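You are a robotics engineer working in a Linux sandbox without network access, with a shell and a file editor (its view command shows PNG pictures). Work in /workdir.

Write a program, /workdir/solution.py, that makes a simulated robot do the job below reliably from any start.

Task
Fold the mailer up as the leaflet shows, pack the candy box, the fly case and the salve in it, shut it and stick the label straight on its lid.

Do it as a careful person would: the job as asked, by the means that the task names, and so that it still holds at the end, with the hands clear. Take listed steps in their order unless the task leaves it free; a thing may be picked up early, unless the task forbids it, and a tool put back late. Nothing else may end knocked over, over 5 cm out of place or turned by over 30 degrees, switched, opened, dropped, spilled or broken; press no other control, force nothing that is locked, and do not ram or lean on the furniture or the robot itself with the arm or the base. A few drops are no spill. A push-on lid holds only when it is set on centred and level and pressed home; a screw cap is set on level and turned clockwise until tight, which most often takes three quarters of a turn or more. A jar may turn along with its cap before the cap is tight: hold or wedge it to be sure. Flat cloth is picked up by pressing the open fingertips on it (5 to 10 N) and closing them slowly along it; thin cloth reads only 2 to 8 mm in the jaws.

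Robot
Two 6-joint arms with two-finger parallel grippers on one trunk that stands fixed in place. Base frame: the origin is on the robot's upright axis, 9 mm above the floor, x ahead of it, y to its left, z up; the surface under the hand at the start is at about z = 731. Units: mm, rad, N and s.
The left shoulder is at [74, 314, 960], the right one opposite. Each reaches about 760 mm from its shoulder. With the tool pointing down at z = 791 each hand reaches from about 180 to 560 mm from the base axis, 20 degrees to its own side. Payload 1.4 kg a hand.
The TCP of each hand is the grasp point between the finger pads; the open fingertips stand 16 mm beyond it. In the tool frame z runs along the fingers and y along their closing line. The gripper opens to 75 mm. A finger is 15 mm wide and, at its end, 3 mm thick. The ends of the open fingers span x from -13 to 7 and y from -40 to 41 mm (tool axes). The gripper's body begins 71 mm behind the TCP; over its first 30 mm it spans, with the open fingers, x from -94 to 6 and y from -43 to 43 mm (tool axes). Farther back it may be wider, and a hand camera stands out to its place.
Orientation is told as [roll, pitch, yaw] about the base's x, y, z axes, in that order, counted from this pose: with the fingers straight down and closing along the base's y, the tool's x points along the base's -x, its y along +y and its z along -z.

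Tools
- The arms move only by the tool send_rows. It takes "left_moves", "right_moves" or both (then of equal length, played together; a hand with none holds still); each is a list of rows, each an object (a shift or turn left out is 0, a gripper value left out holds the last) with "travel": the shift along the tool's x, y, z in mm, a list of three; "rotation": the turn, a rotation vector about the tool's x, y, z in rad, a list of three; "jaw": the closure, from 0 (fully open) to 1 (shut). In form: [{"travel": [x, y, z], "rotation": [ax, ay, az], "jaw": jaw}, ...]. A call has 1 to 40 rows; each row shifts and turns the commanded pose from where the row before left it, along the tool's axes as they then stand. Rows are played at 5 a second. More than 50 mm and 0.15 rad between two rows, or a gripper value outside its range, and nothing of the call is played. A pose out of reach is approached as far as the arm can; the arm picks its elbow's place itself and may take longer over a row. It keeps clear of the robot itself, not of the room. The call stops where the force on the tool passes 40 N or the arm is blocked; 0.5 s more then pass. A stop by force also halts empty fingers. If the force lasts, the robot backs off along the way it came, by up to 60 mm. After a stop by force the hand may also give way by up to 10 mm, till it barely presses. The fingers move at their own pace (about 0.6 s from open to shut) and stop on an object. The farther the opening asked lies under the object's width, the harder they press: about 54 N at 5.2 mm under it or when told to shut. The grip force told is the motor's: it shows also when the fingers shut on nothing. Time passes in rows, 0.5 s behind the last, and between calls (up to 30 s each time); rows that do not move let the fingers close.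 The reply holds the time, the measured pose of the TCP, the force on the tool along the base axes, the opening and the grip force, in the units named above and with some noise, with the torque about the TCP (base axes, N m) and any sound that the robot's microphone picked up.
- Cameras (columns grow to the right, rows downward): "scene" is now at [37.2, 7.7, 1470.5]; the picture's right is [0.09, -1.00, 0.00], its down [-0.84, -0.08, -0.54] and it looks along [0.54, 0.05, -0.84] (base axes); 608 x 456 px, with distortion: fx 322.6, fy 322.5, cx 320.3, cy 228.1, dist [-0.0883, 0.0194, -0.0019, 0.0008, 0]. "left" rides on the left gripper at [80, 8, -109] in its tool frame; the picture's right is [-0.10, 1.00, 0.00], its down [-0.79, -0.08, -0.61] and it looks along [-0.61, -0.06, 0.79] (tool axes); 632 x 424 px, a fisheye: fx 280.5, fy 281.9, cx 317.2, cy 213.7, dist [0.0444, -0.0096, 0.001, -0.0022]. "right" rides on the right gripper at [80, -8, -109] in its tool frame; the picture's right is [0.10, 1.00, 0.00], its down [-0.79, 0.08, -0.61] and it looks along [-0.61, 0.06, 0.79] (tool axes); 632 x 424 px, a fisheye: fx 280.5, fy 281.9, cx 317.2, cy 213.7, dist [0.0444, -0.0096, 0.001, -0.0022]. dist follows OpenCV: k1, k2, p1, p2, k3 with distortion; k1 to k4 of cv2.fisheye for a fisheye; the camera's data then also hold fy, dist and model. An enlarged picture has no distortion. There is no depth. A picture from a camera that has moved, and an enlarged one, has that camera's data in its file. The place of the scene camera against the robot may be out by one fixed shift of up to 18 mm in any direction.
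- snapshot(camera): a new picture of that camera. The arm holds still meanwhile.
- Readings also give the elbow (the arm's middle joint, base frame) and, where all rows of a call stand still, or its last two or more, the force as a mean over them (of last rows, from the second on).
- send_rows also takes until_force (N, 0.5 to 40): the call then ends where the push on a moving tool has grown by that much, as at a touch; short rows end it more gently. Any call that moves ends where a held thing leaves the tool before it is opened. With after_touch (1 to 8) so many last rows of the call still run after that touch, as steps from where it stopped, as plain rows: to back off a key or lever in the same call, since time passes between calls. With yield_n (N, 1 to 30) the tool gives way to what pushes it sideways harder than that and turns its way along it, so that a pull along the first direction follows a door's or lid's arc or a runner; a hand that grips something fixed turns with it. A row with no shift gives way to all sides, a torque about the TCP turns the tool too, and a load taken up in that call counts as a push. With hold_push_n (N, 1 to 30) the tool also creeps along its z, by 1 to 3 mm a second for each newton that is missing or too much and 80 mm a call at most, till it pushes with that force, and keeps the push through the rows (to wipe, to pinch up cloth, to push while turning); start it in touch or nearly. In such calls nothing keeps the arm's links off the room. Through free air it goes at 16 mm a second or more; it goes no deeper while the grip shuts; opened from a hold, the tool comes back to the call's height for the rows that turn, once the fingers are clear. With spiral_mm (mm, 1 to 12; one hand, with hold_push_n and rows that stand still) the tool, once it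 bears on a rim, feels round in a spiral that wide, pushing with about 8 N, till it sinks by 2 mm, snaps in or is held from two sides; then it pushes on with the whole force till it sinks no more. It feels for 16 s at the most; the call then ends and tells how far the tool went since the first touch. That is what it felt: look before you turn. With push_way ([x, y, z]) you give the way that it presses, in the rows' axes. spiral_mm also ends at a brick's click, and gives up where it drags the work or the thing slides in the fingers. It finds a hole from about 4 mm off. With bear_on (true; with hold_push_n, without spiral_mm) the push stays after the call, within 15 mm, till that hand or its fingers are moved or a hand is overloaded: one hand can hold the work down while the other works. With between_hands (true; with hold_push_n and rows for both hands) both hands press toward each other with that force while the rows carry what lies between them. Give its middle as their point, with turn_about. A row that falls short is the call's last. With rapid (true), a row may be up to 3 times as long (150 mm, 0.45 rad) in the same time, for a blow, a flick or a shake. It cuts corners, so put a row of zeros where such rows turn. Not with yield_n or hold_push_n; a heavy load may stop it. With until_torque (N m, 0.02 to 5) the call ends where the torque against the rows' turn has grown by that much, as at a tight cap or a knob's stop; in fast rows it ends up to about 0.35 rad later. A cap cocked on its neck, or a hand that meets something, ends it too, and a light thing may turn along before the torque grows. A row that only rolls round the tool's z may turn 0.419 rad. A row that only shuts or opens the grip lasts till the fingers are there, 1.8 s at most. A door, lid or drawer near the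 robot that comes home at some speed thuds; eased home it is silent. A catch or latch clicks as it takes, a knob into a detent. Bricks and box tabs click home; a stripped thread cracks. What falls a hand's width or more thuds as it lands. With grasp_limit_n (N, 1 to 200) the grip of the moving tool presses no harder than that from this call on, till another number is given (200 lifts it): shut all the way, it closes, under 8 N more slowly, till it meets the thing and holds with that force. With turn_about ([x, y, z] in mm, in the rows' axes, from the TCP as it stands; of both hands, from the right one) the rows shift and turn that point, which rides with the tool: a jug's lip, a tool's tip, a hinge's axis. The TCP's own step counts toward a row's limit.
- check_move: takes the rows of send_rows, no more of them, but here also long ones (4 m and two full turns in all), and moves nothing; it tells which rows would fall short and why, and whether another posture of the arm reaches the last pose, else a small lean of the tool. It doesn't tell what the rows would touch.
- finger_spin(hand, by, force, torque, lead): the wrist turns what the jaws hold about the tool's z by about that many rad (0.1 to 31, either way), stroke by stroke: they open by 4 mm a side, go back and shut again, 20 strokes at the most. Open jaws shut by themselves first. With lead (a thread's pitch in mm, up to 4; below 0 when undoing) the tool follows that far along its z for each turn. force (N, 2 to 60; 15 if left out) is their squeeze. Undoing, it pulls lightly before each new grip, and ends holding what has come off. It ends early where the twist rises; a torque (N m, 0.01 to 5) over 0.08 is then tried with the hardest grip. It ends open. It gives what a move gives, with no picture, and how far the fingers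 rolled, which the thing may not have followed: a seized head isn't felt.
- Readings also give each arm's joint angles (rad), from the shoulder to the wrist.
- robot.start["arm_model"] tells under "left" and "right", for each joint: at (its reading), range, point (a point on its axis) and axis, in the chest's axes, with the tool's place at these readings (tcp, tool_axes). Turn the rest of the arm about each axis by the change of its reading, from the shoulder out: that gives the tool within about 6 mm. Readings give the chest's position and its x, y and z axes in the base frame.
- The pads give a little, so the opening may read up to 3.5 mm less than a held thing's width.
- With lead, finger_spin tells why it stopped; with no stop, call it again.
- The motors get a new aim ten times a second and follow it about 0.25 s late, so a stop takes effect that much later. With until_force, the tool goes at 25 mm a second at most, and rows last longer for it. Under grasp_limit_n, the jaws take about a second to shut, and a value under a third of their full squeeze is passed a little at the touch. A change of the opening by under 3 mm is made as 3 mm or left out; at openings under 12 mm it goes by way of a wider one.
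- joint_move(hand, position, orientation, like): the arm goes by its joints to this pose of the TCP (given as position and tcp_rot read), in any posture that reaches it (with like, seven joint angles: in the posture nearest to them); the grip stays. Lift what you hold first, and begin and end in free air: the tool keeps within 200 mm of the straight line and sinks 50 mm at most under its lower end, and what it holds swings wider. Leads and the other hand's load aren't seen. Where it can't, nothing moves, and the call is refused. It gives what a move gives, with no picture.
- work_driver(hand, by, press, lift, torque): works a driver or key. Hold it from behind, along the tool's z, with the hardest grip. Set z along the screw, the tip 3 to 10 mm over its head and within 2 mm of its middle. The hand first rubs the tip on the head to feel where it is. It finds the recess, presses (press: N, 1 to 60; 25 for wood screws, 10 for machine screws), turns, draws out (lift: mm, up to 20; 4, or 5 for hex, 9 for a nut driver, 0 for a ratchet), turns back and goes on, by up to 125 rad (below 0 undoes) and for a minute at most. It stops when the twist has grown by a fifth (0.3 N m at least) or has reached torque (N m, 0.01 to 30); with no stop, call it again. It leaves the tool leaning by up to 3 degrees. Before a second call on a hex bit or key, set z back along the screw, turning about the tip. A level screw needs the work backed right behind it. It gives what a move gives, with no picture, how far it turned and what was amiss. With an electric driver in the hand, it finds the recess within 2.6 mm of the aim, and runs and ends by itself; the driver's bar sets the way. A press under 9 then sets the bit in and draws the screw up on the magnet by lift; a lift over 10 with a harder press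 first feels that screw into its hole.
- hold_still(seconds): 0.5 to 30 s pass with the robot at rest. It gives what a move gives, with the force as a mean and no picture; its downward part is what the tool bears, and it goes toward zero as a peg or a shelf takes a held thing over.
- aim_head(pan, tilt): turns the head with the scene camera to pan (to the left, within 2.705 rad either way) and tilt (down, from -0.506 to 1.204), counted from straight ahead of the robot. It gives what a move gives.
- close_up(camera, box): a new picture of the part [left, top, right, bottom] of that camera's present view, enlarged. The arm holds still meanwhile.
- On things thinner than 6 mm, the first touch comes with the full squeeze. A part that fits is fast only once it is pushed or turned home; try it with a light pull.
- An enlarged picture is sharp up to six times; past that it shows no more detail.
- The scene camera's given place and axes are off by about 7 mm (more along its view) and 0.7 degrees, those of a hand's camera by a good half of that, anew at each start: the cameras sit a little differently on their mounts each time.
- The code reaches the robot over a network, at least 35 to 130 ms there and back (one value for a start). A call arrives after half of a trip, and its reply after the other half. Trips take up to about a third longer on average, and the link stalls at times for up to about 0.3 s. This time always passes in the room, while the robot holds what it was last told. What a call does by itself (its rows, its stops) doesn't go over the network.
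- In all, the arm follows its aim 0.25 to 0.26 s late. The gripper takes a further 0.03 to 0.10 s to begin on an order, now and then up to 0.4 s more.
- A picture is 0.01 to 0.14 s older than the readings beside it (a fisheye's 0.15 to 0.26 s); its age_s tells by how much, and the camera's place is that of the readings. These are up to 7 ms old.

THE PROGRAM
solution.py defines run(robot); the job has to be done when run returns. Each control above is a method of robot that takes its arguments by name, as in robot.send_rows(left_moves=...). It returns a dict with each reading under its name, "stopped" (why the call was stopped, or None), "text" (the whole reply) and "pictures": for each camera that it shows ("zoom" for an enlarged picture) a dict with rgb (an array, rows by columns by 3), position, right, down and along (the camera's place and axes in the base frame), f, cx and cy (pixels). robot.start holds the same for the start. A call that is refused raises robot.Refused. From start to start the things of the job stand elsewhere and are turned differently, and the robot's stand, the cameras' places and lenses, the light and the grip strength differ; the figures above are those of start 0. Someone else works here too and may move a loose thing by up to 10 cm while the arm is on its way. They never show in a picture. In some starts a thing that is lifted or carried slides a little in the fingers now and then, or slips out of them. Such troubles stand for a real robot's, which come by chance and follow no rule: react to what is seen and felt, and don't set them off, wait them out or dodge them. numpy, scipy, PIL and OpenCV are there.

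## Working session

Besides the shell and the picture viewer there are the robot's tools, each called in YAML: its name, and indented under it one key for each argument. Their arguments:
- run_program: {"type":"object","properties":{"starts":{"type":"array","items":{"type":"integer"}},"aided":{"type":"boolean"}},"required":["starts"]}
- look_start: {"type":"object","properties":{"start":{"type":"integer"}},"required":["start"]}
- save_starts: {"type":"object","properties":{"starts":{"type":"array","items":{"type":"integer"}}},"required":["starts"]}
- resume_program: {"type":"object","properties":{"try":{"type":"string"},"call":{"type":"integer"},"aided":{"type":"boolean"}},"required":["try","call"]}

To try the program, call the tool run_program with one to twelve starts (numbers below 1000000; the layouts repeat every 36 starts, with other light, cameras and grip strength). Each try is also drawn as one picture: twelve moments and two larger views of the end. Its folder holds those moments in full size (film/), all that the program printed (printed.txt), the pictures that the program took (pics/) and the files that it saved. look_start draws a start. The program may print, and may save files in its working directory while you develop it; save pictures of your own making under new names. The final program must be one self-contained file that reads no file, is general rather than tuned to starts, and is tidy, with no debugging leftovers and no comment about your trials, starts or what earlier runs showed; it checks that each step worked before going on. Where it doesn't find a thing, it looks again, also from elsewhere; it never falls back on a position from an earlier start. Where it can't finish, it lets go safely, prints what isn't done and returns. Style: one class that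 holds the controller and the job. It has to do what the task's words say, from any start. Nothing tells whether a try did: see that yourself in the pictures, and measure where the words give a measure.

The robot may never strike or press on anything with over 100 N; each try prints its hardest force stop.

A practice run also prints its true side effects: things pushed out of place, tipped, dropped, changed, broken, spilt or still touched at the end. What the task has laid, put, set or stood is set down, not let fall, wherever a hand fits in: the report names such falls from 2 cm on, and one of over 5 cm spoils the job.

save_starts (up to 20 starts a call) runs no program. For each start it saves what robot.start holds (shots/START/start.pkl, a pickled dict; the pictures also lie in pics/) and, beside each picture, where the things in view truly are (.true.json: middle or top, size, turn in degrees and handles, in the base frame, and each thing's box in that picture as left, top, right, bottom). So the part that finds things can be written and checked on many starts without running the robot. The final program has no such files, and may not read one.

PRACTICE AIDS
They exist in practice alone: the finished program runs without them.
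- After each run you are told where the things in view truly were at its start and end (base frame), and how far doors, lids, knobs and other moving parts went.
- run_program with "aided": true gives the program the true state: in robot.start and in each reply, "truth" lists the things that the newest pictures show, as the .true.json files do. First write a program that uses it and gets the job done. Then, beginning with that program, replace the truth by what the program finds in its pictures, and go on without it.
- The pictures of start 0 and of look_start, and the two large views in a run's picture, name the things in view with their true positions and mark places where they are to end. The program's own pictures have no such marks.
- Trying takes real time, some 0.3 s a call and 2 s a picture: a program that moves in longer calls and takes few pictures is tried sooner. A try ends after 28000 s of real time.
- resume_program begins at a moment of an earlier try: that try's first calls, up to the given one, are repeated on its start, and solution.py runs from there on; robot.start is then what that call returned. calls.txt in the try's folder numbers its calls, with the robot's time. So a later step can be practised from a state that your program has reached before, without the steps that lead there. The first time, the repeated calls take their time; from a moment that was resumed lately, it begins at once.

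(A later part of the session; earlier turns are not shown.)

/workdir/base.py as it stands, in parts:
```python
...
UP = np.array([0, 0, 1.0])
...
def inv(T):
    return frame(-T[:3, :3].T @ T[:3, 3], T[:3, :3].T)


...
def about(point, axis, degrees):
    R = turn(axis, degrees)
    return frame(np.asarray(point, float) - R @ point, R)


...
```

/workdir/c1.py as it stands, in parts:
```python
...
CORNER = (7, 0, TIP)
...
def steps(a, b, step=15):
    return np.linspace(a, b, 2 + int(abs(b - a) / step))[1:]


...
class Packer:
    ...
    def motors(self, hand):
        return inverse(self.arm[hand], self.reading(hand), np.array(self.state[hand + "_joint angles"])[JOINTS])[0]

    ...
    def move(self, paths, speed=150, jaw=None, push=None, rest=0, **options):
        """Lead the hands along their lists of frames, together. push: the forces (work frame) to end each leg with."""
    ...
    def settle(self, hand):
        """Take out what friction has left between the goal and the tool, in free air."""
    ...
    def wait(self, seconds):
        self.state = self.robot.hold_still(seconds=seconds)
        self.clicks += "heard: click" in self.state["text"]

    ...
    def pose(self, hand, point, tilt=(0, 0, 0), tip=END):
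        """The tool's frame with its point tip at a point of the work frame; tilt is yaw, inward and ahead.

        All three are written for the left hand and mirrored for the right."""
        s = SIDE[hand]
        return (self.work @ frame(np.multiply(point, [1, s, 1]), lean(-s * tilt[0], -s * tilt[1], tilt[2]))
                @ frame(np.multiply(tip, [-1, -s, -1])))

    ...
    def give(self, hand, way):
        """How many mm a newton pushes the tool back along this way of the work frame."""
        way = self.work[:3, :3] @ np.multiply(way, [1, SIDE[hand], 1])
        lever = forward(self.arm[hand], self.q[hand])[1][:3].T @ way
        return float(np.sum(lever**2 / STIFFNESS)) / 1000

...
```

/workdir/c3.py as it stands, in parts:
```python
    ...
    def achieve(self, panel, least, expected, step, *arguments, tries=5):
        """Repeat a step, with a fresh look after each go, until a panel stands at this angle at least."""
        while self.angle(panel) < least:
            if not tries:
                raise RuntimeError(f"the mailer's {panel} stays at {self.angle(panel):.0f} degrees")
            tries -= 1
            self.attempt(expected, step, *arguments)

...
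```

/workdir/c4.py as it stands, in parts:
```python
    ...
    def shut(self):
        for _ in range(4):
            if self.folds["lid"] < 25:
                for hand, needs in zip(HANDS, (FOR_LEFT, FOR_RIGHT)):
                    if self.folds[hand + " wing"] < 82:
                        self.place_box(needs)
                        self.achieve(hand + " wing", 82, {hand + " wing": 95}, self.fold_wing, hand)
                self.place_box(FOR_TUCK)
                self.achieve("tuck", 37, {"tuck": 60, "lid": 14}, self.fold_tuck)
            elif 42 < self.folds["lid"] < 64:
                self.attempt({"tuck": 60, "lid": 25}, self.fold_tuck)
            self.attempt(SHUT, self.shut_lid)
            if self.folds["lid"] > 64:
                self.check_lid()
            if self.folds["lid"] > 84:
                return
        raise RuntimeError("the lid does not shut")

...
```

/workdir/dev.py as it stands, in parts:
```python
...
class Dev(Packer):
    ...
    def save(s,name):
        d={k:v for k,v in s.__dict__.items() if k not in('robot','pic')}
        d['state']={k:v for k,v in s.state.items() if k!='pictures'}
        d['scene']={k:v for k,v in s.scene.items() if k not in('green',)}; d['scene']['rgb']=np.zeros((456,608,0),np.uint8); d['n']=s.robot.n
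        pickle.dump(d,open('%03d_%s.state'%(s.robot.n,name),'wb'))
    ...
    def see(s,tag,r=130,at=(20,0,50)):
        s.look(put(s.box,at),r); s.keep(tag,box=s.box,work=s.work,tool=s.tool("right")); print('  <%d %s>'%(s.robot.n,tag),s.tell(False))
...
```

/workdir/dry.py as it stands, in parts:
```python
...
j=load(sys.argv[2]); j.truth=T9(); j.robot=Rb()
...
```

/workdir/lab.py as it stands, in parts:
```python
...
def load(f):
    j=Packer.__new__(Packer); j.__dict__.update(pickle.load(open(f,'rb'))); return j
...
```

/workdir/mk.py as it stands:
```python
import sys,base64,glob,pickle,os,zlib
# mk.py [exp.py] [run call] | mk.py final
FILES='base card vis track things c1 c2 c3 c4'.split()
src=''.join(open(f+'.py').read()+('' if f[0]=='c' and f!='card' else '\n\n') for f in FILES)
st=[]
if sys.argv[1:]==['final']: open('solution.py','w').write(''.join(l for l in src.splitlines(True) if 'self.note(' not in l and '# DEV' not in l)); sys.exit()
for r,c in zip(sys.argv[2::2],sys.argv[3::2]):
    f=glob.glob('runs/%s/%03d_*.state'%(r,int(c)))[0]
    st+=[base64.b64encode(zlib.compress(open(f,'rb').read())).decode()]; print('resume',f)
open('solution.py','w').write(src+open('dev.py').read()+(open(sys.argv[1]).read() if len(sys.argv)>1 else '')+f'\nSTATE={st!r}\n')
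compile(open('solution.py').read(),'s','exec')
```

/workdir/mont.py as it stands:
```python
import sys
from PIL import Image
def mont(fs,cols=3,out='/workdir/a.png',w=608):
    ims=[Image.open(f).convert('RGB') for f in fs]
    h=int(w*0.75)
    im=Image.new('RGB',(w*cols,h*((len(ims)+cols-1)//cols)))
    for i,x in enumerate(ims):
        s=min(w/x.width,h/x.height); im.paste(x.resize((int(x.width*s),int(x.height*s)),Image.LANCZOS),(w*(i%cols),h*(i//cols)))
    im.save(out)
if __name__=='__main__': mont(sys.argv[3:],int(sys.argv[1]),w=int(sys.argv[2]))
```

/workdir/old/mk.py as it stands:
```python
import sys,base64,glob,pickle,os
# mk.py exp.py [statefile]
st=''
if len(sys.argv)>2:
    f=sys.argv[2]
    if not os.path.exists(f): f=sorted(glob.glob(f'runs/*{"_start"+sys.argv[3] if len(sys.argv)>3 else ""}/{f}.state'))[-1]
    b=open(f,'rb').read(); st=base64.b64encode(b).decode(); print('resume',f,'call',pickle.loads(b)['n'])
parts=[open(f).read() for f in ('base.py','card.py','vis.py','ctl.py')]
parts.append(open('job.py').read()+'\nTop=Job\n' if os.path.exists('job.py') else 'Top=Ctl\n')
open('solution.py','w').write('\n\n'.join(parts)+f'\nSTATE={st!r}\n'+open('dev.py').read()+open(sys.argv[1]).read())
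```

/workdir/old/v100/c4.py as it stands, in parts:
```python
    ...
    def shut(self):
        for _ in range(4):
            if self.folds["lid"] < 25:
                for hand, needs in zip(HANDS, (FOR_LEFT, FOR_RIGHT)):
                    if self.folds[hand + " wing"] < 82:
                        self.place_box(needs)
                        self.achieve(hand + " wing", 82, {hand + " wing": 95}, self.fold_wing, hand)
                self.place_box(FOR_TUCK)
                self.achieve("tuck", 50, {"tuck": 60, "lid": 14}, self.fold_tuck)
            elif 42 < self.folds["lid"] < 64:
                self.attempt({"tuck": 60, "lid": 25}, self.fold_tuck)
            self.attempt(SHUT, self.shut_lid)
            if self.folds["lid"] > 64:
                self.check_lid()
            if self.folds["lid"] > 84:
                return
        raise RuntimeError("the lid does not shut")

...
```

```bash
cd /workdir && for d in runs/108_start* runs/106_start*; do echo -n "${d#runs/} "; grep -E " fork:7 " $d/trace.txt | head -9 | python3 -c "
import sys,re
import numpy as np
a=t=0;o=[]
for l in sys.stdin:
    r=l.split('|')[1]
    m=re.search(r'lid=(-?\d+)',r); a=int(m.group(1)) if m else a
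    m=re.search(r'tuck=(-?\d+)',r); t=int(m.group(1)) if m else t
    A,B=np.radians([a,a+t]); o.append('%d/%d(%d,%d)'%(a,t,52-99.5*np.sin(A)-51.7*np.sin(B),58+99.5*np.cos(A)+51.7*np.cos(B)))
print(*o[3:])"; done
cat > e.py <<'E'
def exp(s):
    s.state=s.robot.start; s.work=s.box
    def grip(lid, tuck, out=0.0):
        folded = about([53, 0, 58], [0, -1, 0], lid) @ about([53, 0, 158], [0, -1, 0], tuck)
        upright = s.pose("right", (53, 54 + out, 202), (90, 87 - 0.2 * out, 0), CORNER)
        return s.box @ folded @ inv(s.box) @ upright
    lid, tuck = s.folds["lid"] + s.folds["back"] - 90, s.folds["tuck"]; print(lid,tuck,s.folds['back'])
    s.move({"right": [grip(t * lid, t * tuck, 70) for t in (0, 0.5, 1)]}, 220, {"right": 44})
    s.move({"right": grip(lid, tuck)}, 80)
    s.settle("right")
    s.move({}, jaw={"right": 0}, rest=3)
    s.see('grip')
    print([round(s.give('right',w),1) for w in np.eye(3)])
    for t in [tuck,*steps(tuck,114)]:
        s.move({"right": grip(0,t)}, 80, push={"right": -6 * UP})
        if 50<t<60 or t>110: s.see('t')
    print([round(s.give('right',w),1) for w in np.eye(3)])
    print(open('trace.txt').read())
E
python3 mk.py e.py 108_start737 780; sed -n 780,790p runs/108_start737/calls.txt | cut -c1-100
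```

```text
108_start1229 39/92(-49,101) 46/100(-48,84) 49/103(-47,77) 51/111(-41,71) 54/115(-38,65) 64/115(-38,49)
108_start1234 38/94(-47,101) 45/100(-48,86) 48/103(-47,79) 48/111(-40,76) 52/115(-38,68) 64/115(-38,49)
108_start1236 39/89(-51,103) 46/96(-51,86) 48/102(-47,79) 48/110(-41,76) 53/118(-35,66) 63/121(-33,51)
108_start1244 38/91(-49,103) 44/98(-48,88) 47/102(-47,81) 51/105(-46,73) 56/105(-47,64) 62/112(-41,53)
108_start1246 39/92(-49,101) 47/98(-50,83) 50/101(-49,76) 52/107(-44,70) 55/110(-42,65) 64/110(-42,50)
108_start1250 37/93(-47,104) 44/100(-47,87) 47/104(-45,80) 48/110(-41,76) 55/110(-42,65) 63/110(-42,51)
108_start1251 35/93(-45,107) 43/100(-46,89) 43/105(-43,86) 46/110(-40,79) 51/112(-40,71) 64/112(-41,50)
108_start1252 33/102(-38,104) 41/107(-40,89) 44/110(-39,83) 48/113(-38,75) 56/113(-40,62) 64/113(-40,49)
108_start1257 39/92(-49,101) 46/97(-50,85) 49/102(-48,78) 51/108(-43,72) 55/112(-41,64) 64/112(-41,50)
108_start1282 40/90(-51,100) 48/95(-53,83) 49/100(-49,78) 51/105(-46,73) 56/109(-43,63) 65/111(-41,48)
108_start737 54/68(-72,89) 58/78(-68,73) 60/84(-64,65) 62/89(-60,59) 66/92(-58,50) 74/89(-58,35)
108_start922 37/93(-47,104) 44/99(-48,88) 47/103(-46,81) 49/109(-42,75) 54/113(-40,66) 64/113(-40,49)
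106_start1190 41/89(-52,99) 47/97(-51,84) 50/102(-48,76) 52/108(-44,70) 55/112(-41,64) 64/115(-38,49)
106_start1198 38/92(-48,103) 46/98(-49,85) 48/103(-47,79) 51/109(-43,72) 53/112(-40,67) 64/112(-41,50)
106_start1200 38/92(-48,103) 48/98(-50,81) 51/102(-48,74) 53/108(-44,68) 56/114(-39,62) 65/117(-36,48)
106_start1206 38/93(-48,102) 46/99(-49,84) 49/103(-47,77) 51/110(-42,71) 55/115(-38,64) 64/115(-38,49)
106_start1208 40/91(-50,100) 48/97(-51,82) 51/101(-49,74) 54/105(-47,68) 57/107(-45,62) 63/116(-37,51)
106_start1211 38/92(-48,103) 47/97(-51,84) 50/100(-50,77) 53/105(-46,69) 55/110(-42,65) 65/112(-40,48)
106_start1214 38/92(-48,103) 45/98(-49,87) 48/101(-48,80) 51/105(-46,73) 56/105(-47,64) 63/110(-42,51)
106_start1215 37/93(-47,104) 44/100(-47,87) 46/104(-45,82) 48/110(-41,76) 54/113(-40,66) 64/115(-38,49)
106_start1216 37/96(-45,102) 45/101(-47,85) 48/105(-45,78) 50/109(-42,73) 56/109(-43,63) 64/111(-41,50)
106_start1221 40/91(-50,100) 49/94(-54,81) 51/100(-50,75) 53/107(-45,69) 56/111(-42,63) 64/114(-39,49)
106_start737 50/78(-64,90) 56/84(-63,74) 56/93(-57,69) 58/99(-52,63) 58/101(-50,62) 63/107(-45,52)
106_start922 
resume runs/108_start737/780_fold_wing_r.state
780 1319.6 s close_up
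781 1326.0 s send_rows
782 1327.8 s send_rows
783 1328.6 s send_rows
784 1329.4 s send_rows
785 1330.2 s send_rows
786 1331.0 s send_rows
787 1332.4 s send_rows
788 1339.0 s send_rows
789 1340.8 s send_rows
790 1342.0 s send_rows
```

resume_program:
  try: "108_start737"
  call: 780
  aided: true

```text
start 737: the program ran to its end; ended at 1339 s after 18 calls; force stops 0; side effects: gift mailer flap is still touched; gift mailer right side is still touched; picture: runs/109_start737/film.png
truly, at the start (base frame, mm): mailer middle [477.0, -100.0, 738.0], turned -93.0 degrees; candy box middle [456.0, 235.0, 745.0], turned -80.0 degrees; mailer inside top [481.0, -100.0, 740.0], turned -93.0 degrees; fly case middle [526.0, 382.0, 745.0], turned -32.0 degrees; salve middle [362.0, 114.0, 745.0], turned 2.0 degrees; label middle [469.0, -368.0, 812.0], turned -125.0 degrees; mailer front wall middle [397.0, -96.0, 738.0], turned to 0.0 degrees (shut 90.0, open 0.0); mailer right front ear middle [392.0, -208.0, 738.0], turned to -0.0 degrees (shut 90.0, open 0.0); mailer right outer wall middle [471.0, -222.0, 738.0], turned to -0.0 degrees (shut 90.0, open 0.0); mailer left front ear middle [404.0, 16.0, 738.0], turned to -0.0 degrees (shut 90.0, open 0.0); mailer right wall top middle [469.0, -255.0, 738.0], turned to -0.0 degrees (shut 90.0, open 0.0); mailer right inner wall middle [467.0, -286.0, 738.0], turned to -0.0 degrees (shut 90.0, open 0.0); mailer left outer wall middle [483.0, 22.0, 738.0], turned to -0.0 degrees (shut 90.0, open 0.0); mailer right back ear middle [550.0, -216.0, 738.0], turned to 0.0 degrees (shut 90.0, open 0.0); mailer back wall middle [557.0, -104.0, 738.0], turned to -0.0 degrees (shut 90.0, open 0.0);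 mailer left wall top middle [485.0, 55.0, 738.0], turned to -0.0 degrees (shut 90.0, open 0.0)
truly, at the end (base frame, mm): mailer middle [433.0, 46.0, 762.0], turned -82.0 degrees; candy box middle [453.0, 23.0, 765.0], turned -83.0 degrees; mailer inside top [438.0, 46.0, 762.0], turned -82.0 degrees; fly case middle [474.0, 55.0, 771.0], turned -82.0 degrees; salve middle [455.0, 89.0, 759.0], turned -57.0 degrees; mailer right lid wing middle [489.0, -27.0, 836.0], turned to 97.6 degrees (shut 90.0, open 0.0); mailer right wall top middle [472.0, -40.0, 814.0], turned to 87.4 degrees (shut 90.0, open 0.0); mailer right front ear middle [433.0, -46.0, 800.0], turned to 89.4 degrees (shut 90.0, open 0.0); mailer tuck flap middle [469.0, 50.0, 877.0], turned to 106.9 degrees (shut 90.0, open 0.0); mailer right inner wall middle [459.0, -38.0, 789.0], turned to 91.9 degrees (shut 90.0, open 0.0); mailer right outer wall middle [459.0, -45.0, 788.0], turned to 89.5 degrees (shut 90.0, open 0.0); mailer lid middle [499.0, 54.0, 839.0], turned to 36.6 degrees (shut 90.0, open 0.0); mailer right back ear middle [484.0, -39.0, 773.0], turned to 89.4 degrees (shut 90.0, open 0.0); mailer front wall middle [401.0, 41.0, 812.0], turned to 89.5 degrees (shut 90.0, open 0.0); mailer back wall middle [492.0, 54.0, 764.0], turned to 89.2 degrees (shut 90.0, open 0.0); mailer left lid wing middle [468.0, 130.0, 836.0], turned to 98.6 degrees (shut 90.0, open 0.0)
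truly, parts that move: mailer front wall turns from 90 (shut) to 0 (open) degrees: 0 at the start, 0 to 155.1 on the way, 89.5 at the end; mailer right front ear turns from 90 (shut) to 0 (open) degrees: -0 at the start, -59 to 160.8 on the way, 89.4 at the end; mailer right outer wall turns from 90 (shut) to 0 (open) degrees: -0 at the start, -0 to 90.5 on the way, 89.5 at the end; mailer left front ear turns from 90 (shut) to 0 (open) degrees: -0 at the start, -59 to 157.2 on the way, 89.4 at the end; mailer right wall top turns from 90 (shut) to 0 (open) degrees: -0 at the start, -0 to 94.3 on the way, 87.4 at the end; mailer right inner wall turns from 90 (shut) to 0 (open) degrees: -0 at the start, -0 to 124.9 on the way, 91.9 at the end; mailer left outer wall turns from 90 (shut) to 0 (open) degrees: -0 at the start, -0 to 90.5 on the way, 89.5 at the end; mailer right back ear turns from 90 (shut) to 0 (open) degrees: 0 at the start, -32.4 to 168.3 on the way, 89.4 at the end
```

```bash
cd /workdir && cut -c1-200 runs/109_start737/printed.txt | grep -v '^ *$'; python3 mont.py 3 520 runs/109_start737/v_*.png; ls runs/109_start737/film
```

```text
-0.888290012807829 -0.022633416772388976 89.34941048090826
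  <787 grip> lid=-2 Rfe=89 Rbe=89 Ro=90 Rt=87 Ri=92 Rw=98 | err 1,-0,0.1
[4.3, 2.9, 5.1]
  <793 t> lid=3 tuck=57 | err 1,1,-0.9 tilt2
  <798 t> lid=37 tuck=107 | err -7,-1,-0.9 tilt28
[4.2, 2.6, 5.3]
781 exp:7 R 54,123,209 e -1,1,-0 F -5,-1,-1 w43.7 | lid=-1
782 exp:8 R 56,56,208 e 1,2,-1 F 2,2,1 w43.7 | 
783 settle:9 R 53,53,208 e -2,-1,-1 F 3,0,-0 w43.7 | 
784 settle:9 R 56,55,208 e 0,1,-1 F -5,-1,0 w43.7 | 
785 settle:9 R 56,53,209 e 0,-0,-0 F -2,-0,-1 w43.7 | 
786 exp:10 R 56,53,209 e 1,-1,0 F -2,-0,-0 w2.2 | 
788 exp:14 R 60,55,212 e 7,2,3 F 5,-0,8 w1.9 | tuck=3
789 exp:14 R 40,55,211 e -0,2,4 F 1,0,7 w2.2 | lid=1 tuck=12
790 exp:14 R 26,53,208 e -3,-0,5 F 0,-0,8 w2.2 | lid=3 tuck=25
791 exp:14 R 11,52,201 e -7,-2,6 F -2,1,8 w2.2 | tuck=39
792 exp:14 R 7,55,191 e -3,2,5 F 0,1,8 w1.9 | tuck=57 tilt=2
794 exp:14 R -0,52,178 e -5,-1,3 F -1,-0,5 w1.9 | tuck=74 z=741
795 exp:14 R -3,52,166 e -5,-1,4 F -2,1,7 w2.2 | tuck=88
796 exp:14 R 7,54,156 e 4,1,7 F -2,2,12 w2.2 | tuck=105 y=45 z=743 tilt=5
797 exp:14 R 18,55,141 e 11,2,3 F 2,2,14 w2.4 | lid=37 tuck=107 x=433 z=762 tilt=28
00_0s.png
01_40s.png
02_92s.png
03_133s.png
04_198s.png
05_320s.png
06_452s.png
07_691s.png
08_812s.png
09_951s.png
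10_1171s.png
11_1339s.png
```

View /workdir/a.png

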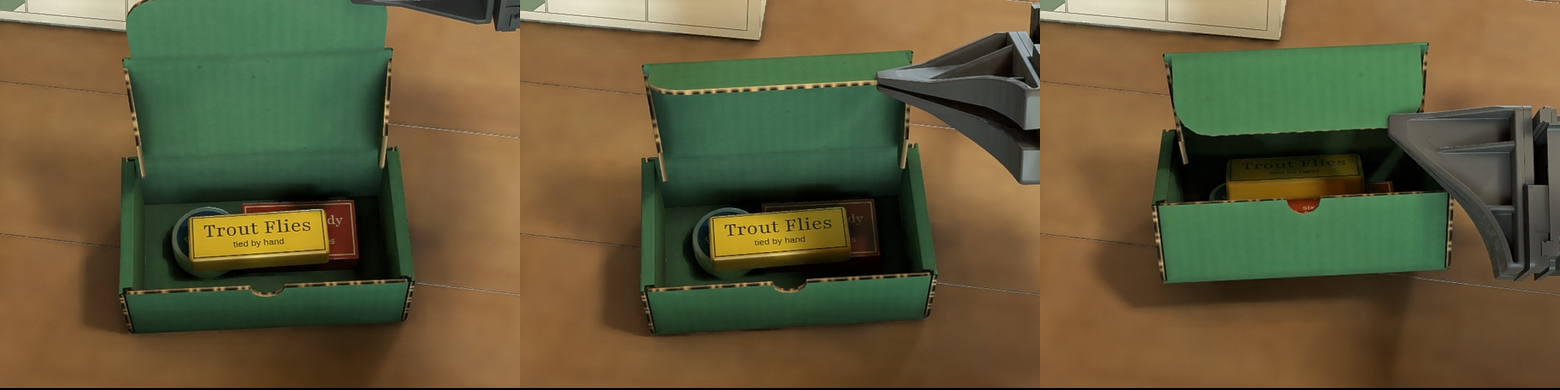

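```bash
cd /workdir && python3 -c "
from PIL import Image
im=Image.open('runs/109_start737/film.png'); print(im.size); w,h=im.size; im.crop((0,int(h*0.55),w,h)).save('a.png')"
cat > e.py <<'E'
def exp(s):
    s.state=s.robot.start; s.work=s.box
    def grip(lid, tuck, out=0.0):
        folded = about([53, 0, 58], [0, -1, 0], lid) @ about([53, 0, 158], [0, -1, 0], tuck)
        upright = s.pose("right", (53, 54 + out, 202), (90, 87 - 0.2 * out, 0), CORNER)
        return s.box @ folded @ inv(s.box) @ upright
    lid, tuck = s.folds["lid"] + s.folds["back"] - 90, s.folds["tuck"]; print(lid,tuck,s.folds['back'])
    s.move({"right": [grip(t * lid, t * tuck, 70) for t in (0, 0.5, 1)]}, 220, {"right": 44})
    s.move({"right": grip(lid, tuck)}, 80)
    s.settle("right")
    s.move({}, jaw={"right": 0}, rest=3)
    np.set_printoptions(precision=3)
    print(s.lag['right'], s.arm['right']['error'])
    for t in [tuck,*steps(tuck,114)]:
        s.move({"right": grip(4,t)}, 80, push={"right": -6 * UP})
        print(round(t), s.motors('right'), s.motors('right')-s.q['right'], s.state['right_ft_torque'])
    s.wait(2)
    for a,f in zip((10,22,34),(-4.5,-3.5,-2.8)):
        s.move({"right": grip(a,102-a)}, 80, push={"right": f*UP})
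    print(open('trace.txt').read())
E
python3 mk.py e.py 108_start737 780
```

```text
(1280, 1000)
resume runs/108_start737/780_fold_wing_r.state
```

View /workdir/a.png

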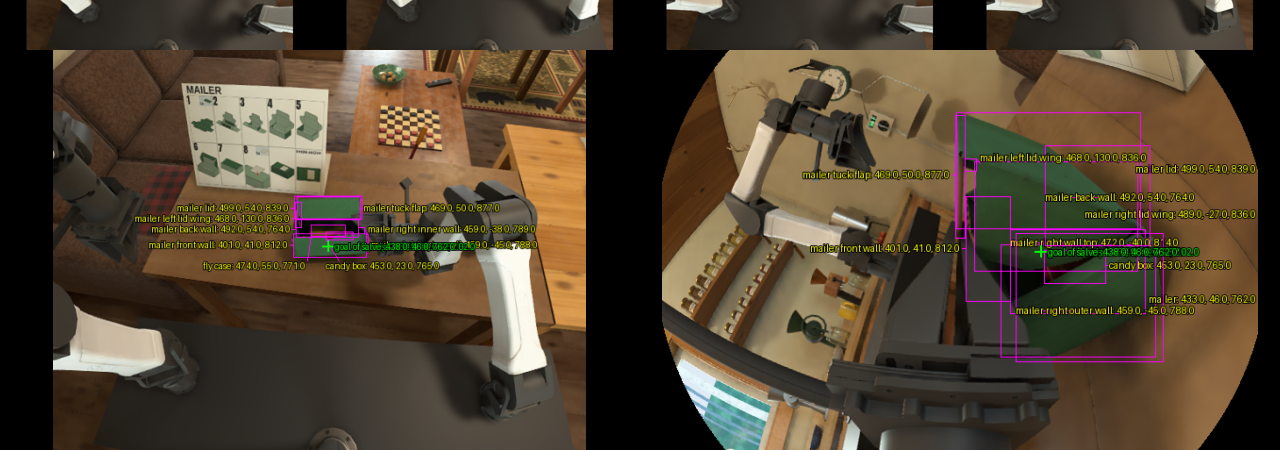

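resume_program:
  try: "108_start737"
  call: 780
  aided: true

```text
start 737: the program ran to its end; ended at 1346 s after 20 calls; force stops 0; side effects: gift mailer flap is still touched; picture: runs/110_start737/film.png
truly, at the start (base frame, mm): mailer middle [477.0, -100.0, 738.0], turned -93.0 degrees; candy box middle [456.0, 235.0, 745.0], turned -80.0 degrees; mailer inside top [481.0, -100.0, 740.0], turned -93.0 degrees; fly case middle [526.0, 382.0, 745.0], turned -32.0 degrees; salve middle [362.0, 114.0, 745.0], turned 2.0 degrees; label middle [469.0, -368.0, 812.0], turned -125.0 degrees; mailer front wall middle [397.0, -96.0, 738.0], turned to 0.0 degrees (shut 90.0, open 0.0); mailer right front ear middle [392.0, -208.0, 738.0], turned to -0.0 degrees (shut 90.0, open 0.0); mailer right outer wall middle [471.0, -222.0, 738.0], turned to -0.0 degrees (shut 90.0, open 0.0); mailer left front ear middle [404.0, 16.0, 738.0], turned to -0.0 degrees (shut 90.0, open 0.0); mailer right wall top middle [469.0, -255.0, 738.0], turned to -0.0 degrees (shut 90.0, open 0.0); mailer right inner wall middle [467.0, -286.0, 738.0], turned to -0.0 degrees (shut 90.0, open 0.0); mailer left outer wall middle [483.0, 22.0, 738.0], turned to -0.0 degrees (shut 90.0, open 0.0); mailer right back ear middle [550.0, -216.0, 738.0], turned to 0.0 degrees (shut 90.0, open 0.0); mailer back wall middle [557.0, -104.0, 738.0], turned to -0.0 degrees (shut 90.0, open 0.0); mailer left wall top middle [485.0, 55.0, 738.0], turned to -0.0 degrees (shut 90.0, open 0.0)
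truly, at the end (base frame, mm): mailer middle [453.0, 50.0, 741.0], turned -81.0 degrees; candy box middle [482.0, 29.0, 752.0], turned -81.0 degrees; mailer inside top [457.0, 50.0, 742.0], turned -81.0 degrees; fly case middle [483.0, 59.0, 768.0], turned -81.0 degrees; salve middle [471.0, 94.0, 750.0], turned -52.0 degrees; label middle [469.0, -368.0, 812.0], turned -125.0 degrees; mailer tuck flap middle [395.0, 43.0, 849.0], turned to 40.3 degrees (shut 90.0, open 0.0); mailer right lid wing middle [463.0, -27.0, 810.0], turned to 97.6 degrees (shut 90.0, open 0.0); mailer right front ear middle [438.0, -43.0, 771.0], turned to 89.4 degrees (shut 90.0, open 0.0); mailer right wall top middle [467.0, -38.0, 801.0], turned to 87.4 degrees (shut 90.0, open 0.0); mailer front wall middle [401.0, 42.0, 770.0], turned to 89.5 degrees (shut 90.0, open 0.0); mailer right inner wall middle [466.0, -35.0, 773.0], turned to 91.9 degrees (shut 90.0, open 0.0); mailer right outer wall middle [468.0, -42.0, 773.0], turned to 89.5 degrees (shut 90.0, open 0.0); mailer lid middle [461.0, 53.0, 826.0], turned to 57.3 degrees (shut 90.0, open 0.0); mailer back wall middle [503.0, 59.0, 770.0], turned to 90.3 degrees (shut 90.0, open 0.0); mailer left lid wing middle [437.0, 129.0, 806.0], turned to 98.5 degrees (shut 90.0, open 0.0)
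truly, parts that move: mailer front wall turns from 90 (shut) to 0 (open) degrees: 0 at the start, 0 to 89.5 on the way, 89.5 at the end; mailer right front ear turns from 90 (shut) to 0 (open) degrees: -0 at the start, -0 to 89.5 on the way, 89.4 at the end; mailer right outer wall turns from 90 (shut) to 0 (open) degrees: -0 at the start, -0 to 89.6 on the way, 89.5 at the end; mailer left front ear turns from 90 (shut) to 0 (open) degrees: -0 at the start, -0 to 89.4 on the way, 89.4 at the end; mailer right wall top turns from 90 (shut) to 0 (open) degrees: -0 at the start, -0 to 87.4 on the way, 87.4 at the end; mailer right inner wall turns from 90 (shut) to 0 (open) degrees: -0 at the start, -0 to 91.9 on the way, 91.9 at the end; mailer left outer wall turns from 90 (shut) to 0 (open) degrees: -0 at the start, -0 to 89.5 on the way, 89.5 at the end; mailer right back ear turns from 90 (shut) to 0 (open) degrees: 0 at the start, 0 to 0 on the way, 0 at the end
```

```bash
cd /workdir && cut -c1-200 runs/110_start737/printed.txt | grep -v '^ *$'
```

```text
-0.888290012807829 -0.022633416772388976 89.34941048090826
[0.002 0.011 0.011 0.015 0.009 0.009] [[ 4.72  -3.3   -1.809  0.001 -0.013  0.007]
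 [ 0.     0.003  0.03  -0.112  0.017  0.026]
 [-0.     0.001  0.001  0.    -0.002  0.   ]
 [ 0.     0.    -0.     0.004  0.002  0.   ]
 [ 3.604 -1.916 -3.115 -0.004 -0.    -0.004]]
0 [ 0.246  0.708  1.684 -0.363  0.134 -0.468] [-0.001 -0.001 -0.008  0.021  0.004 -0.016] [-0.35, 0.04, -0.04]
14 [ 0.254  0.642  1.845 -0.521  0.144 -0.633] [-0.001 -0.008  0.     0.017 -0.004  0.007] [-0.35, 0.16, -0.04]
28 [ 0.26   0.613  1.99  -0.717  0.151 -0.8  ] [-0.002 -0.011  0.011 -0.009 -0.014  0.024] [-0.45, 0.13, -0.03]
43 [ 0.266  0.63   2.098 -0.91   0.159 -1.006] [-0.004 -0.007  0.01  -0.019 -0.021  0.003] [-0.36, 0.04, -0.08]
57 [ 0.274  0.689  2.17  -1.109  0.178 -1.213] [-0.002  0.     0.009 -0.029 -0.012 -0.018] [-0.24, -0.14, 0.02]
71 [ 0.277  0.78   2.197 -1.296  0.182 -1.401] [-0.003  0.003  0.003 -0.035 -0.016 -0.017] [-0.2, -0.09, -0.01]
85 [ 0.278  0.895  2.163 -1.434  0.189 -1.592] [-0.004  0.005 -0.018 -0.013 -0.012 -0.02 ] [-0.13, -0.16, -0.04]
100 [ 0.275  0.979  2.101 -1.436  0.188 -1.829] [-0.005 -0.029 -0.023  0.1   -0.009 -0.059] [-0.05, 0.7, -0.05]
114 [ 0.271  1.078  2.021 -1.441  0.169 -2.051] [-0.005 -0.02  -0.024  0.095 -0.016 -0.023] [0.16, 1.12, -0.28]
781 exp:7 R 55,124,210 e -1,2,1 F -3,-1,-1 w43.7 | lid=-1
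782 exp:8 R 57,56,210 e 2,2,1 F 1,1,1 w43.7 | 
783 settle:9 R 53,54,209 e -3,0,-0 F -2,1,2 w43.7 | 
784 settle:9 R 53,53,207 e -2,-1,-2 F -6,1,0 w43.7 | 
785 settle:9 R 55,53,208 e -1,-1,-1 F 0,-1,-1 w43.7 | 
786 settle:9 R 54,54,207 e -1,0,-2 F -2,0,0 w43.7 | 
787 exp:10 R 54,54,207 e -1,-0,-2 F -0,0,1 w1.9 | y=45
788 exp:14 R 47,56,209 e 5,3,1 F 3,0,7 w1.9 | lid=1 tuck=3
789 exp:14 R 31,56,209 e 1,3,2 F 3,0,7 w1.9 | lid=4 tuck=13 x=423
790 exp:14 R 15,56,205 e -3,2,4 F 0,0,8 w2.2 | tuck=26 y=43
791 exp:14 R 5,56,197 e -4,2,4 F -1,1,8 w1.9 | lid=5 tuck=43
792 exp:14 R -1,55,186 e -3,1,4 F -1,1,8 w1.9 | tuck=60 tilt=2
793 exp:14 R -5,56,175 e -2,2,4 F -1,1,7 w1.9 | tuck=75
794 exp:14 R -4,52,162 e 1,-1,4 F -1,0,6 w1.9 | lid=4 tuck=92 z=741
795 exp:14 R 8,55,156 e 11,2,10 F 0,2,14 w2.4 | lid=6 tuck=107 y=45 z=744 tilt=7
796 exp:14 R 10,55,140 e 9,1,6 F -2,5,17 w2.4 | lid=36 x=431 z=759 tilt=24
798 exp:18 R -17,57,124 e -3,3,-22 F 2,-1,-1 w2.4 | lid=77 tuck=63 x=439 y=47 z=772 tilt=41
799 exp:18 R -38,57,125 e -3,3,-15 F 3,3,5 w2.4 | lid=72 tuck=55 x=433 z=763 tilt=28
800 exp:18 R -56,55,118 e -3,1,-13 F 3,1,4 w2.2 | lid=57 tuck=40 x=453 y=50 z=741 tilt=2
```

```bash
cd /workdir && sed -n '/^def arm_model/,/^def arm_balls/p' base.py; python3 - <<'E'
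import pickle,glob,numpy as np
np.set_printoptions(precision=3,suppress=True,linewidth=200)
Z=[]
for r in (106,108):
  for d in sorted(glob.glob(f'runs/{r}_start*')):
    f=sorted(glob.glob(d+'/*.state'))
    s=pickle.load(open(f[len(f)//2],'rb'))
    print(d[5:], s['arm']['left']['error'][1], s['arm']['right']['error'][1])
print(s['arm']['right']['range'].T)
st=pickle.load(open(glob.glob('shots/*/start.pkl')[0],'rb')); print(st['arm_model']['right'].keys()); print([j['range'] for j in st['arm_model']['right']['joints']] if 'joints' in st['arm_model']['right'] else st['arm_model']['right']['range'])
E
```

```text
def arm_model(start, hand):
    m = start["arm_model"][hand]
    chest = np.array(start["chest position"])
    limits = np.array(m["range"])[JOINTS]
    limits[2, 0] = STRAIGHTEST_ELBOW
    return dict(error=np.zeros((5, 6)), at=np.array(m["at"])[JOINTS], range=limits,
                point=np.array(m["point"])[JOINTS] + chest, axis=unit(np.array(m["axis"])[JOINTS]),
                tool=frame(m["tcp"] + chest, Rot.from_matrix(np.array(m["tool_axes"]).T).as_matrix()))


def forward(arm, q):
    """The tool's frame, its Jacobian and the joints' places."""
    T = np.eye(4)
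    axes, points = [], []
    for p, a, angle in zip(arm["point"], arm["axis"], q - arm["at"]):
        axes.append(T[:3, :3] @ a)
        points.append(put(T, p))
        R = cv2.Rodrigues(a * angle)[0]
        T = T @ frame(p - R @ p, R)
    T = T @ arm["tool"]
    axes, points = np.array(axes), np.array(points)
    return T, np.vstack([np.cross(axes, T[:3, 3] - points).T, axes.T]), points


def weight_torques(T, J, points):
    """About what the arm's own weight puts on each joint, in N m."""
    masses = [(1, 1.5, points[1:3].mean(0)), (2, 1.0, points[2:4].mean(0)), (3, 0.45, points[4]),
              (4, 0.4, points[5]), (5, 0.7, put(T, [-40, 0, -90]))]
    torques = np.zeros(6)
    for last, mass, centre in masses:
        lever = centre - points
        torques[:last + 1] += 0.0098 * mass * (J[4] * lever[:, 0] - J[3] * lever[:, 1])[:last + 1]
    return torques


def true_tool(arm, q, push=None, error=None):
    """Where the tool really is at the motor angles q: base, joint zeros, sag and play corrected."""
    e = arm["error"] if error is None else error
    T, J, points = forward(arm, q)
    g = weight_torques(T, J, points)
    q = q + e[1] + e[2] * g + e[3] * np.tanh(g / 0.1)
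    if push is not None:
        load = -J[:3].T @ push / 1000
        q = q + FLEX * load + PLAY * (np.tanh((g + load) / 0.1) - np.tanh(g / 0.1))
    return small(e[0]) @ forward(arm, q)[0]


def inverse(arm, goal, q):
    """Joint angles near q for a tool frame, and by how much they miss it. Short of reach, the tool leans."""
    weight = np.array([1, 1, 1, 30, 30, 30.0])
    low, high = arm["range"].T
    for _ in range(40):
        T, J, _ = forward(arm, q)
        miss = weight * np.r_[goal[:3, 3] - T[:3, 3], cv2.Rodrigues(goal[:3, :3] @ T[:3, :3].T)[0].ravel()]
        J = J * weight[:, None]
        for _ in range(2):
            step = np.linalg.solve(J.T @ J + 2 * np.eye(6), J.T @ miss)
            J = J * np.where(step > 0, q < high, q > low)
        q = np.clip(q + step * min(1, 0.4 / (np.abs(step).max() + 1e-9)), low, high)
        if np.abs(step).max() < 0.001:
            break
    return q, float(np.linalg.norm(miss))


def string(a, b, radius, count):
    return np.c_[np.linspace(a, b, count), np.full(count, radius)]


HAND_BALLS = np.vstack([string([-44, 0, -100], [-44, 0, -166], 33, 4), string([-10, 0, -118], [65, 0, -118], 8, 6),
                        [[86, 0, -118, 20]], string([-3, 0, 8], [-8, 0, -60], 9, 6),
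                        string([-3, 0, 8], [-78, 0, -62], 9, 8),
                        *(string([x, -33, -78], [x, 33, -78], 13, 4) for x in (-4, -30, -58, -84))])


def arm_balls(arm, q):
106_start1190 [-0.001 -0.001  0.    -0.006 -0.041  0.003] [-0.001 -0.    -0.005 -0.043 -0.052  0.109]
106_start1198 [ 0.001  0.001 -0.005 -0.064  0.001 -0.011] [-0.003  0.008 -0.     0.053 -0.057  0.001]
106_start1200 [-0.002 -0.003  0.013  0.021 -0.024  0.054] [-0.002  0.003  0.009  0.07  -0.022 -0.053]
106_start1206 [-0.001 -0.006  0.     0.072 -0.004  0.01 ] [-0.002 -0.003  0.012 -0.015 -0.037 -0.053]
106_start1208 [ 0.     0.006 -0.005 -0.012  0.017  0.097] [-0.     0.013  0.005 -0.024  0.001  0.12 ]
106_start1211 [-0.     0.005 -0.009  0.065 -0.013 -0.012] [-0.001 -0.023  0.001  0.114  0.013 -0.03 ]
106_start1214 [-0.001  0.004 -0.006  0.045 -0.004 -0.003] [-0.003  0.    -0.003  0.032  0.023 -0.05 ]
106_start1215 [ 0.001 -0.002  0.009 -0.066 -0.024  0.015] [-0.003  0.012  0.008  0.053 -0.024  0.062]
106_start1216 [-0.001  0.01   0.003 -0.034  0.017  0.002] [-0.002  0.001  0.002 -0.027 -0.013  0.031]
106_start1221 [ 0.003  0.004 -0.003  0.04   0.026  0.084] [-0.     0.009 -0.003 -0.016  0.018  0.012]
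106_start737 [-0.001  0.009  0.    -0.049  0.     0.046] [ 0.     0.006  0.036 -0.114  0.018  0.024]
106_start922 [-0.     0.006 -0.001 -0.008  0.022 -0.036] [0.001 0.004 0.016 0.025 0.032 0.004]
108_start1229 [ 0.001  0.007  0.008 -0.016  0.016  0.06 ] [-0.002  0.005 -0.003  0.011 -0.011 -0.075]
108_start1234 [-0.001 -0.007 -0.002 -0.064  0.002 -0.006] [-0.004  0.009 -0.005  0.052 -0.055 -0.017]
108_start1236 [-0.002  0.001  0.015  0.021 -0.024  0.053] [-0.003  0.009  0.007  0.075 -0.022 -0.062]
108_start1244 [ 0.     0.002 -0.001 -0.013  0.016  0.099] [-0.     0.015 -0.008 -0.018  0.001  0.125]
108_start1246 [ 0.001  0.01  -0.003 -0.012  0.021 -0.039] [ 0.001 -0.002  0.011  0.028  0.033  0.005]
108_start1250 [-0.001  0.008 -0.     0.042 -0.007  0.001] [-0.    -0.005 -0.006  0.033  0.023 -0.049]
108_start1251 [-0.001 -0.014  0.02  -0.078 -0.022  0.016] [-0.002  0.022  0.006  0.052 -0.023  0.063]
108_start1252 [ 0.001  0.004  0.001 -0.03   0.016 -0.003] [-0.003  0.011  0.005 -0.025 -0.015  0.024]
108_start1257 [-0.     0.006 -0.006  0.042  0.026  0.084] [-0.     0.009  0.002 -0.02   0.016  0.014]
108_start1282 [ 0.     0.008 -0.002 -0.015  0.022 -0.041] [-0.001 -0.004  0.018  0.029  0.032  0.002]
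108_start737 [-0.001  0.005  0.002 -0.047 -0.     0.044] [ 0.     0.003  0.03  -0.112  0.017  0.026]
108_start922 [-0.     0.007 -0.002 -0.011  0.021 -0.04 ] [0.001 0.003 0.008 0.027 0.029 0.002]
[[-2.583 -1.536  0.5   -1.536  0.035 -2.059]
 [ 3.019  2.059  3.054  1.536  3.107  2.059]]
dict_keys(['at', 'range', 'point', 'axis', 'slides', 'tcp', 'tool_axes'])
[[-2.58309, 3.01942], [-1.53589, 2.05949], [0.0, 0.0], [0.03491, 3.05433], [-1.53589, 1.53589], [0.03491, 3.10669], [-2.05949, 2.05949]]
```

```bash
cd /workdir && python3 - <<'E'
s=open('base.py').read()
a='''    low, high = arm["range"].T
    for _ in range(40):'''
b='''    # A joint whose zero is off meets one of its end stops that much sooner.
    low, high = np.clip(arm["range"].T - arm["error"][1], *arm["range"].T)
    for _ in range(40):'''
assert a in s; open('base.py','w').write(s.replace(a,b))
s=open('c4.py').read(); a='self.achieve("tuck", 37,'; assert a in s; open('c4.py','w').write(s.replace(a,'self.achieve("tuck", 50,'))
E
cat > e.py <<'E'
def exp(s):
    s.state=s.robot.start
    try: s.shut()
    finally: print(''.join(l for l in open('trace.txt') if 'lid=' in l or 'tuck=' in l))
E
python3 mk.py e.py 108_start737 780 108_start737 816
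```

```text
resume runs/108_start737/780_fold_wing_r.state
resume runs/108_start737/816_shut_lid.state
```

resume_program:
  try: "108_start737"
  call: 780
  aided: true

```text
start 737: the program ran to its end; ended at 1411 s after 40 calls; force stops 0; side effects: none; picture: runs/111_start737/film.png
truly, at the start (base frame, mm): mailer middle [477.0, -100.0, 738.0], turned -93.0 degrees; candy box middle [456.0, 235.0, 745.0], turned -80.0 degrees; mailer inside top [481.0, -100.0, 740.0], turned -93.0 degrees; fly case middle [526.0, 382.0, 745.0], turned -32.0 degrees; salve middle [362.0, 114.0, 745.0], turned 2.0 degrees; label middle [469.0, -368.0, 812.0], turned -125.0 degrees; mailer front wall middle [397.0, -96.0, 738.0], turned to 0.0 degrees (shut 90.0, open 0.0); mailer right front ear middle [392.0, -208.0, 738.0], turned to -0.0 degrees (shut 90.0, open 0.0); mailer right outer wall middle [471.0, -222.0, 738.0], turned to -0.0 degrees (shut 90.0, open 0.0); mailer left front ear middle [404.0, 16.0, 738.0], turned to -0.0 degrees (shut 90.0, open 0.0); mailer right wall top middle [469.0, -255.0, 738.0], turned to -0.0 degrees (shut 90.0, open 0.0); mailer right inner wall middle [467.0, -286.0, 738.0], turned to -0.0 degrees (shut 90.0, open 0.0); mailer left outer wall middle [483.0, 22.0, 738.0], turned to -0.0 degrees (shut 90.0, open 0.0); mailer right back ear middle [550.0, -216.0, 738.0], turned to 0.0 degrees (shut 90.0, open 0.0); mailer back wall middle [557.0, -104.0, 738.0], turned to -0.0 degrees (shut 90.0, open 0.0); mailer left wall top middle [485.0, 55.0, 738.0], turned to -0.0 degrees (shut 90.0, open 0.0)
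truly, at the end (base frame, mm): mailer middle [446.0, 44.0, 738.0], turned -91.0 degrees; label middle [469.0, -368.0, 812.0], turned -125.0 degrees; label feeder middle [506.0, -394.0, 774.0], turned -125.0 degrees; mailer left wall top middle [448.0, 135.0, 797.0], turned to 84.0 degrees (shut 90.0, open 0.0); mailer left front ear middle [418.0, 135.0, 766.0], turned to 89.4 degrees (shut 90.0, open 0.0); mailer left outer wall middle [448.0, 138.0, 768.0], turned to 89.5 degrees (shut 90.0, open 0.0); mailer left inner wall middle [448.0, 131.0, 769.0], turned to 95.3 degrees (shut 90.0, open 0.0); mailer left lid wing middle [449.0, 123.0, 773.0], turned to 98.5 degrees (shut 90.0, open 0.0)
truly, parts that move: mailer front wall turns from 90 (shut) to 0 (open) degrees: 0 at the start, 0 to 90.1 on the way, 89.3 at the end; mailer right front ear turns from 90 (shut) to 0 (open) degrees: -0 at the start, -0 to 89.4 on the way, 89.4 at the end; mailer right outer wall turns from 90 (shut) to 0 (open) degrees: -0 at the start, -0 to 89.5 on the way, 89.5 at the end; mailer left front ear turns from 90 (shut) to 0 (open) degrees: -0 at the start, -0 to 89.4 on the way, 89.4 at the end; mailer right wall top turns from 90 (shut) to 0 (open) degrees: -0 at the start, -0 to 87.4 on the way, 87.4 at the end; mailer right inner wall turns from 90 (shut) to 0 (open) degrees: -0 at the start, -0 to 91.9 on the way, 91.9 at the end; mailer left outer wall turns from 90 (shut) to 0 (open) degrees: -0 at the start, -0 to 89.5 on the way, 89.5 at the end; mailer right back ear turns from 90 (shut) to 0 (open) degrees: 0 at the start, 0 to 0 on the way, 0 at the end
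```

resume_program:
  try: "108_start737"
  call: 816
  aided: true

```text
start 737: the program ran to its end; ended at 1833 s after 176 calls; force stops 0; side effects: none; picture: runs/112_start737/film.png
truly, at the start (base frame, mm): mailer middle [477.0, -100.0, 738.0], turned -93.0 degrees; candy box middle [456.0, 235.0, 745.0], turned -80.0 degrees; mailer inside top [481.0, -100.0, 740.0], turned -93.0 degrees; fly case middle [526.0, 382.0, 745.0], turned -32.0 degrees; salve middle [362.0, 114.0, 745.0], turned 2.0 degrees; label middle [469.0, -368.0, 812.0], turned -125.0 degrees; mailer front wall middle [397.0, -96.0, 738.0], turned to 0.0 degrees (shut 90.0, open 0.0); mailer right front ear middle [392.0, -208.0, 738.0], turned to -0.0 degrees (shut 90.0, open 0.0); mailer right outer wall middle [471.0, -222.0, 738.0], turned to -0.0 degrees (shut 90.0, open 0.0); mailer left front ear middle [404.0, 16.0, 738.0], turned to -0.0 degrees (shut 90.0, open 0.0); mailer right wall top middle [469.0, -255.0, 738.0], turned to -0.0 degrees (shut 90.0, open 0.0); mailer right inner wall middle [467.0, -286.0, 738.0], turned to -0.0 degrees (shut 90.0, open 0.0); mailer left outer wall middle [483.0, 22.0, 738.0], turned to -0.0 degrees (shut 90.0, open 0.0); mailer right back ear middle [550.0, -216.0, 738.0], turned to 0.0 degrees (shut 90.0, open 0.0); mailer back wall middle [557.0, -104.0, 738.0], turned to -0.0 degrees (shut 90.0, open 0.0); mailer left wall top middle [485.0, 55.0, 738.0], turned to -0.0 degrees (shut 90.0, open 0.0)
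truly, at the end (base frame, mm): mailer middle [538.0, 60.0, 738.0], turned -90.0 degrees; candy box middle [547.0, 33.0, 748.0], turned -87.0 degrees; fly case middle [563.0, 66.0, 765.0], turned -89.0 degrees; salve middle [553.0, 111.0, 748.0], turned -62.0 degrees; label middle [469.0, -368.0, 812.0], turned -125.0 degrees; label feeder middle [506.0, -394.0, 774.0], turned -125.0 degrees; mailer left lid wing middle [535.0, 139.0, 809.0], turned to 98.2 degrees (shut 90.0, open 0.0)
truly, parts that move: mailer front wall turns from 90 (shut) to 0 (open) degrees: 0 at the start, 0 to 91.3 on the way, 90.8 at the end; mailer right front ear turns from 90 (shut) to 0 (open) degrees: -0 at the start, -0 to 89.6 on the way, 89.5 at the end; mailer right outer wall turns from 90 (shut) to 0 (open) degrees: -0 at the start, -0 to 89.6 on the way, 89.5 at the end; mailer left front ear turns from 90 (shut) to 0 (open) degrees: -0 at the start, -0 to 90.1 on the way, 89.5 at the end; mailer right wall top turns from 90 (shut) to 0 (open) degrees: -0 at the start, -0 to 87.4 on the way, 86.7 at the end; mailer right inner wall turns from 90 (shut) to 0 (open) degrees: -0 at the start, -0 to 92.5 on the way, 92.5 at the end; mailer left outer wall turns from 90 (shut) to 0 (open) degrees: -0 at the start, -0 to 90.5 on the way, 89.5 at the end; mailer right back ear turns from 90 (shut) to 0 (open) degrees: 0 at the start, 0 to 0 on the way, 0 at the end
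```

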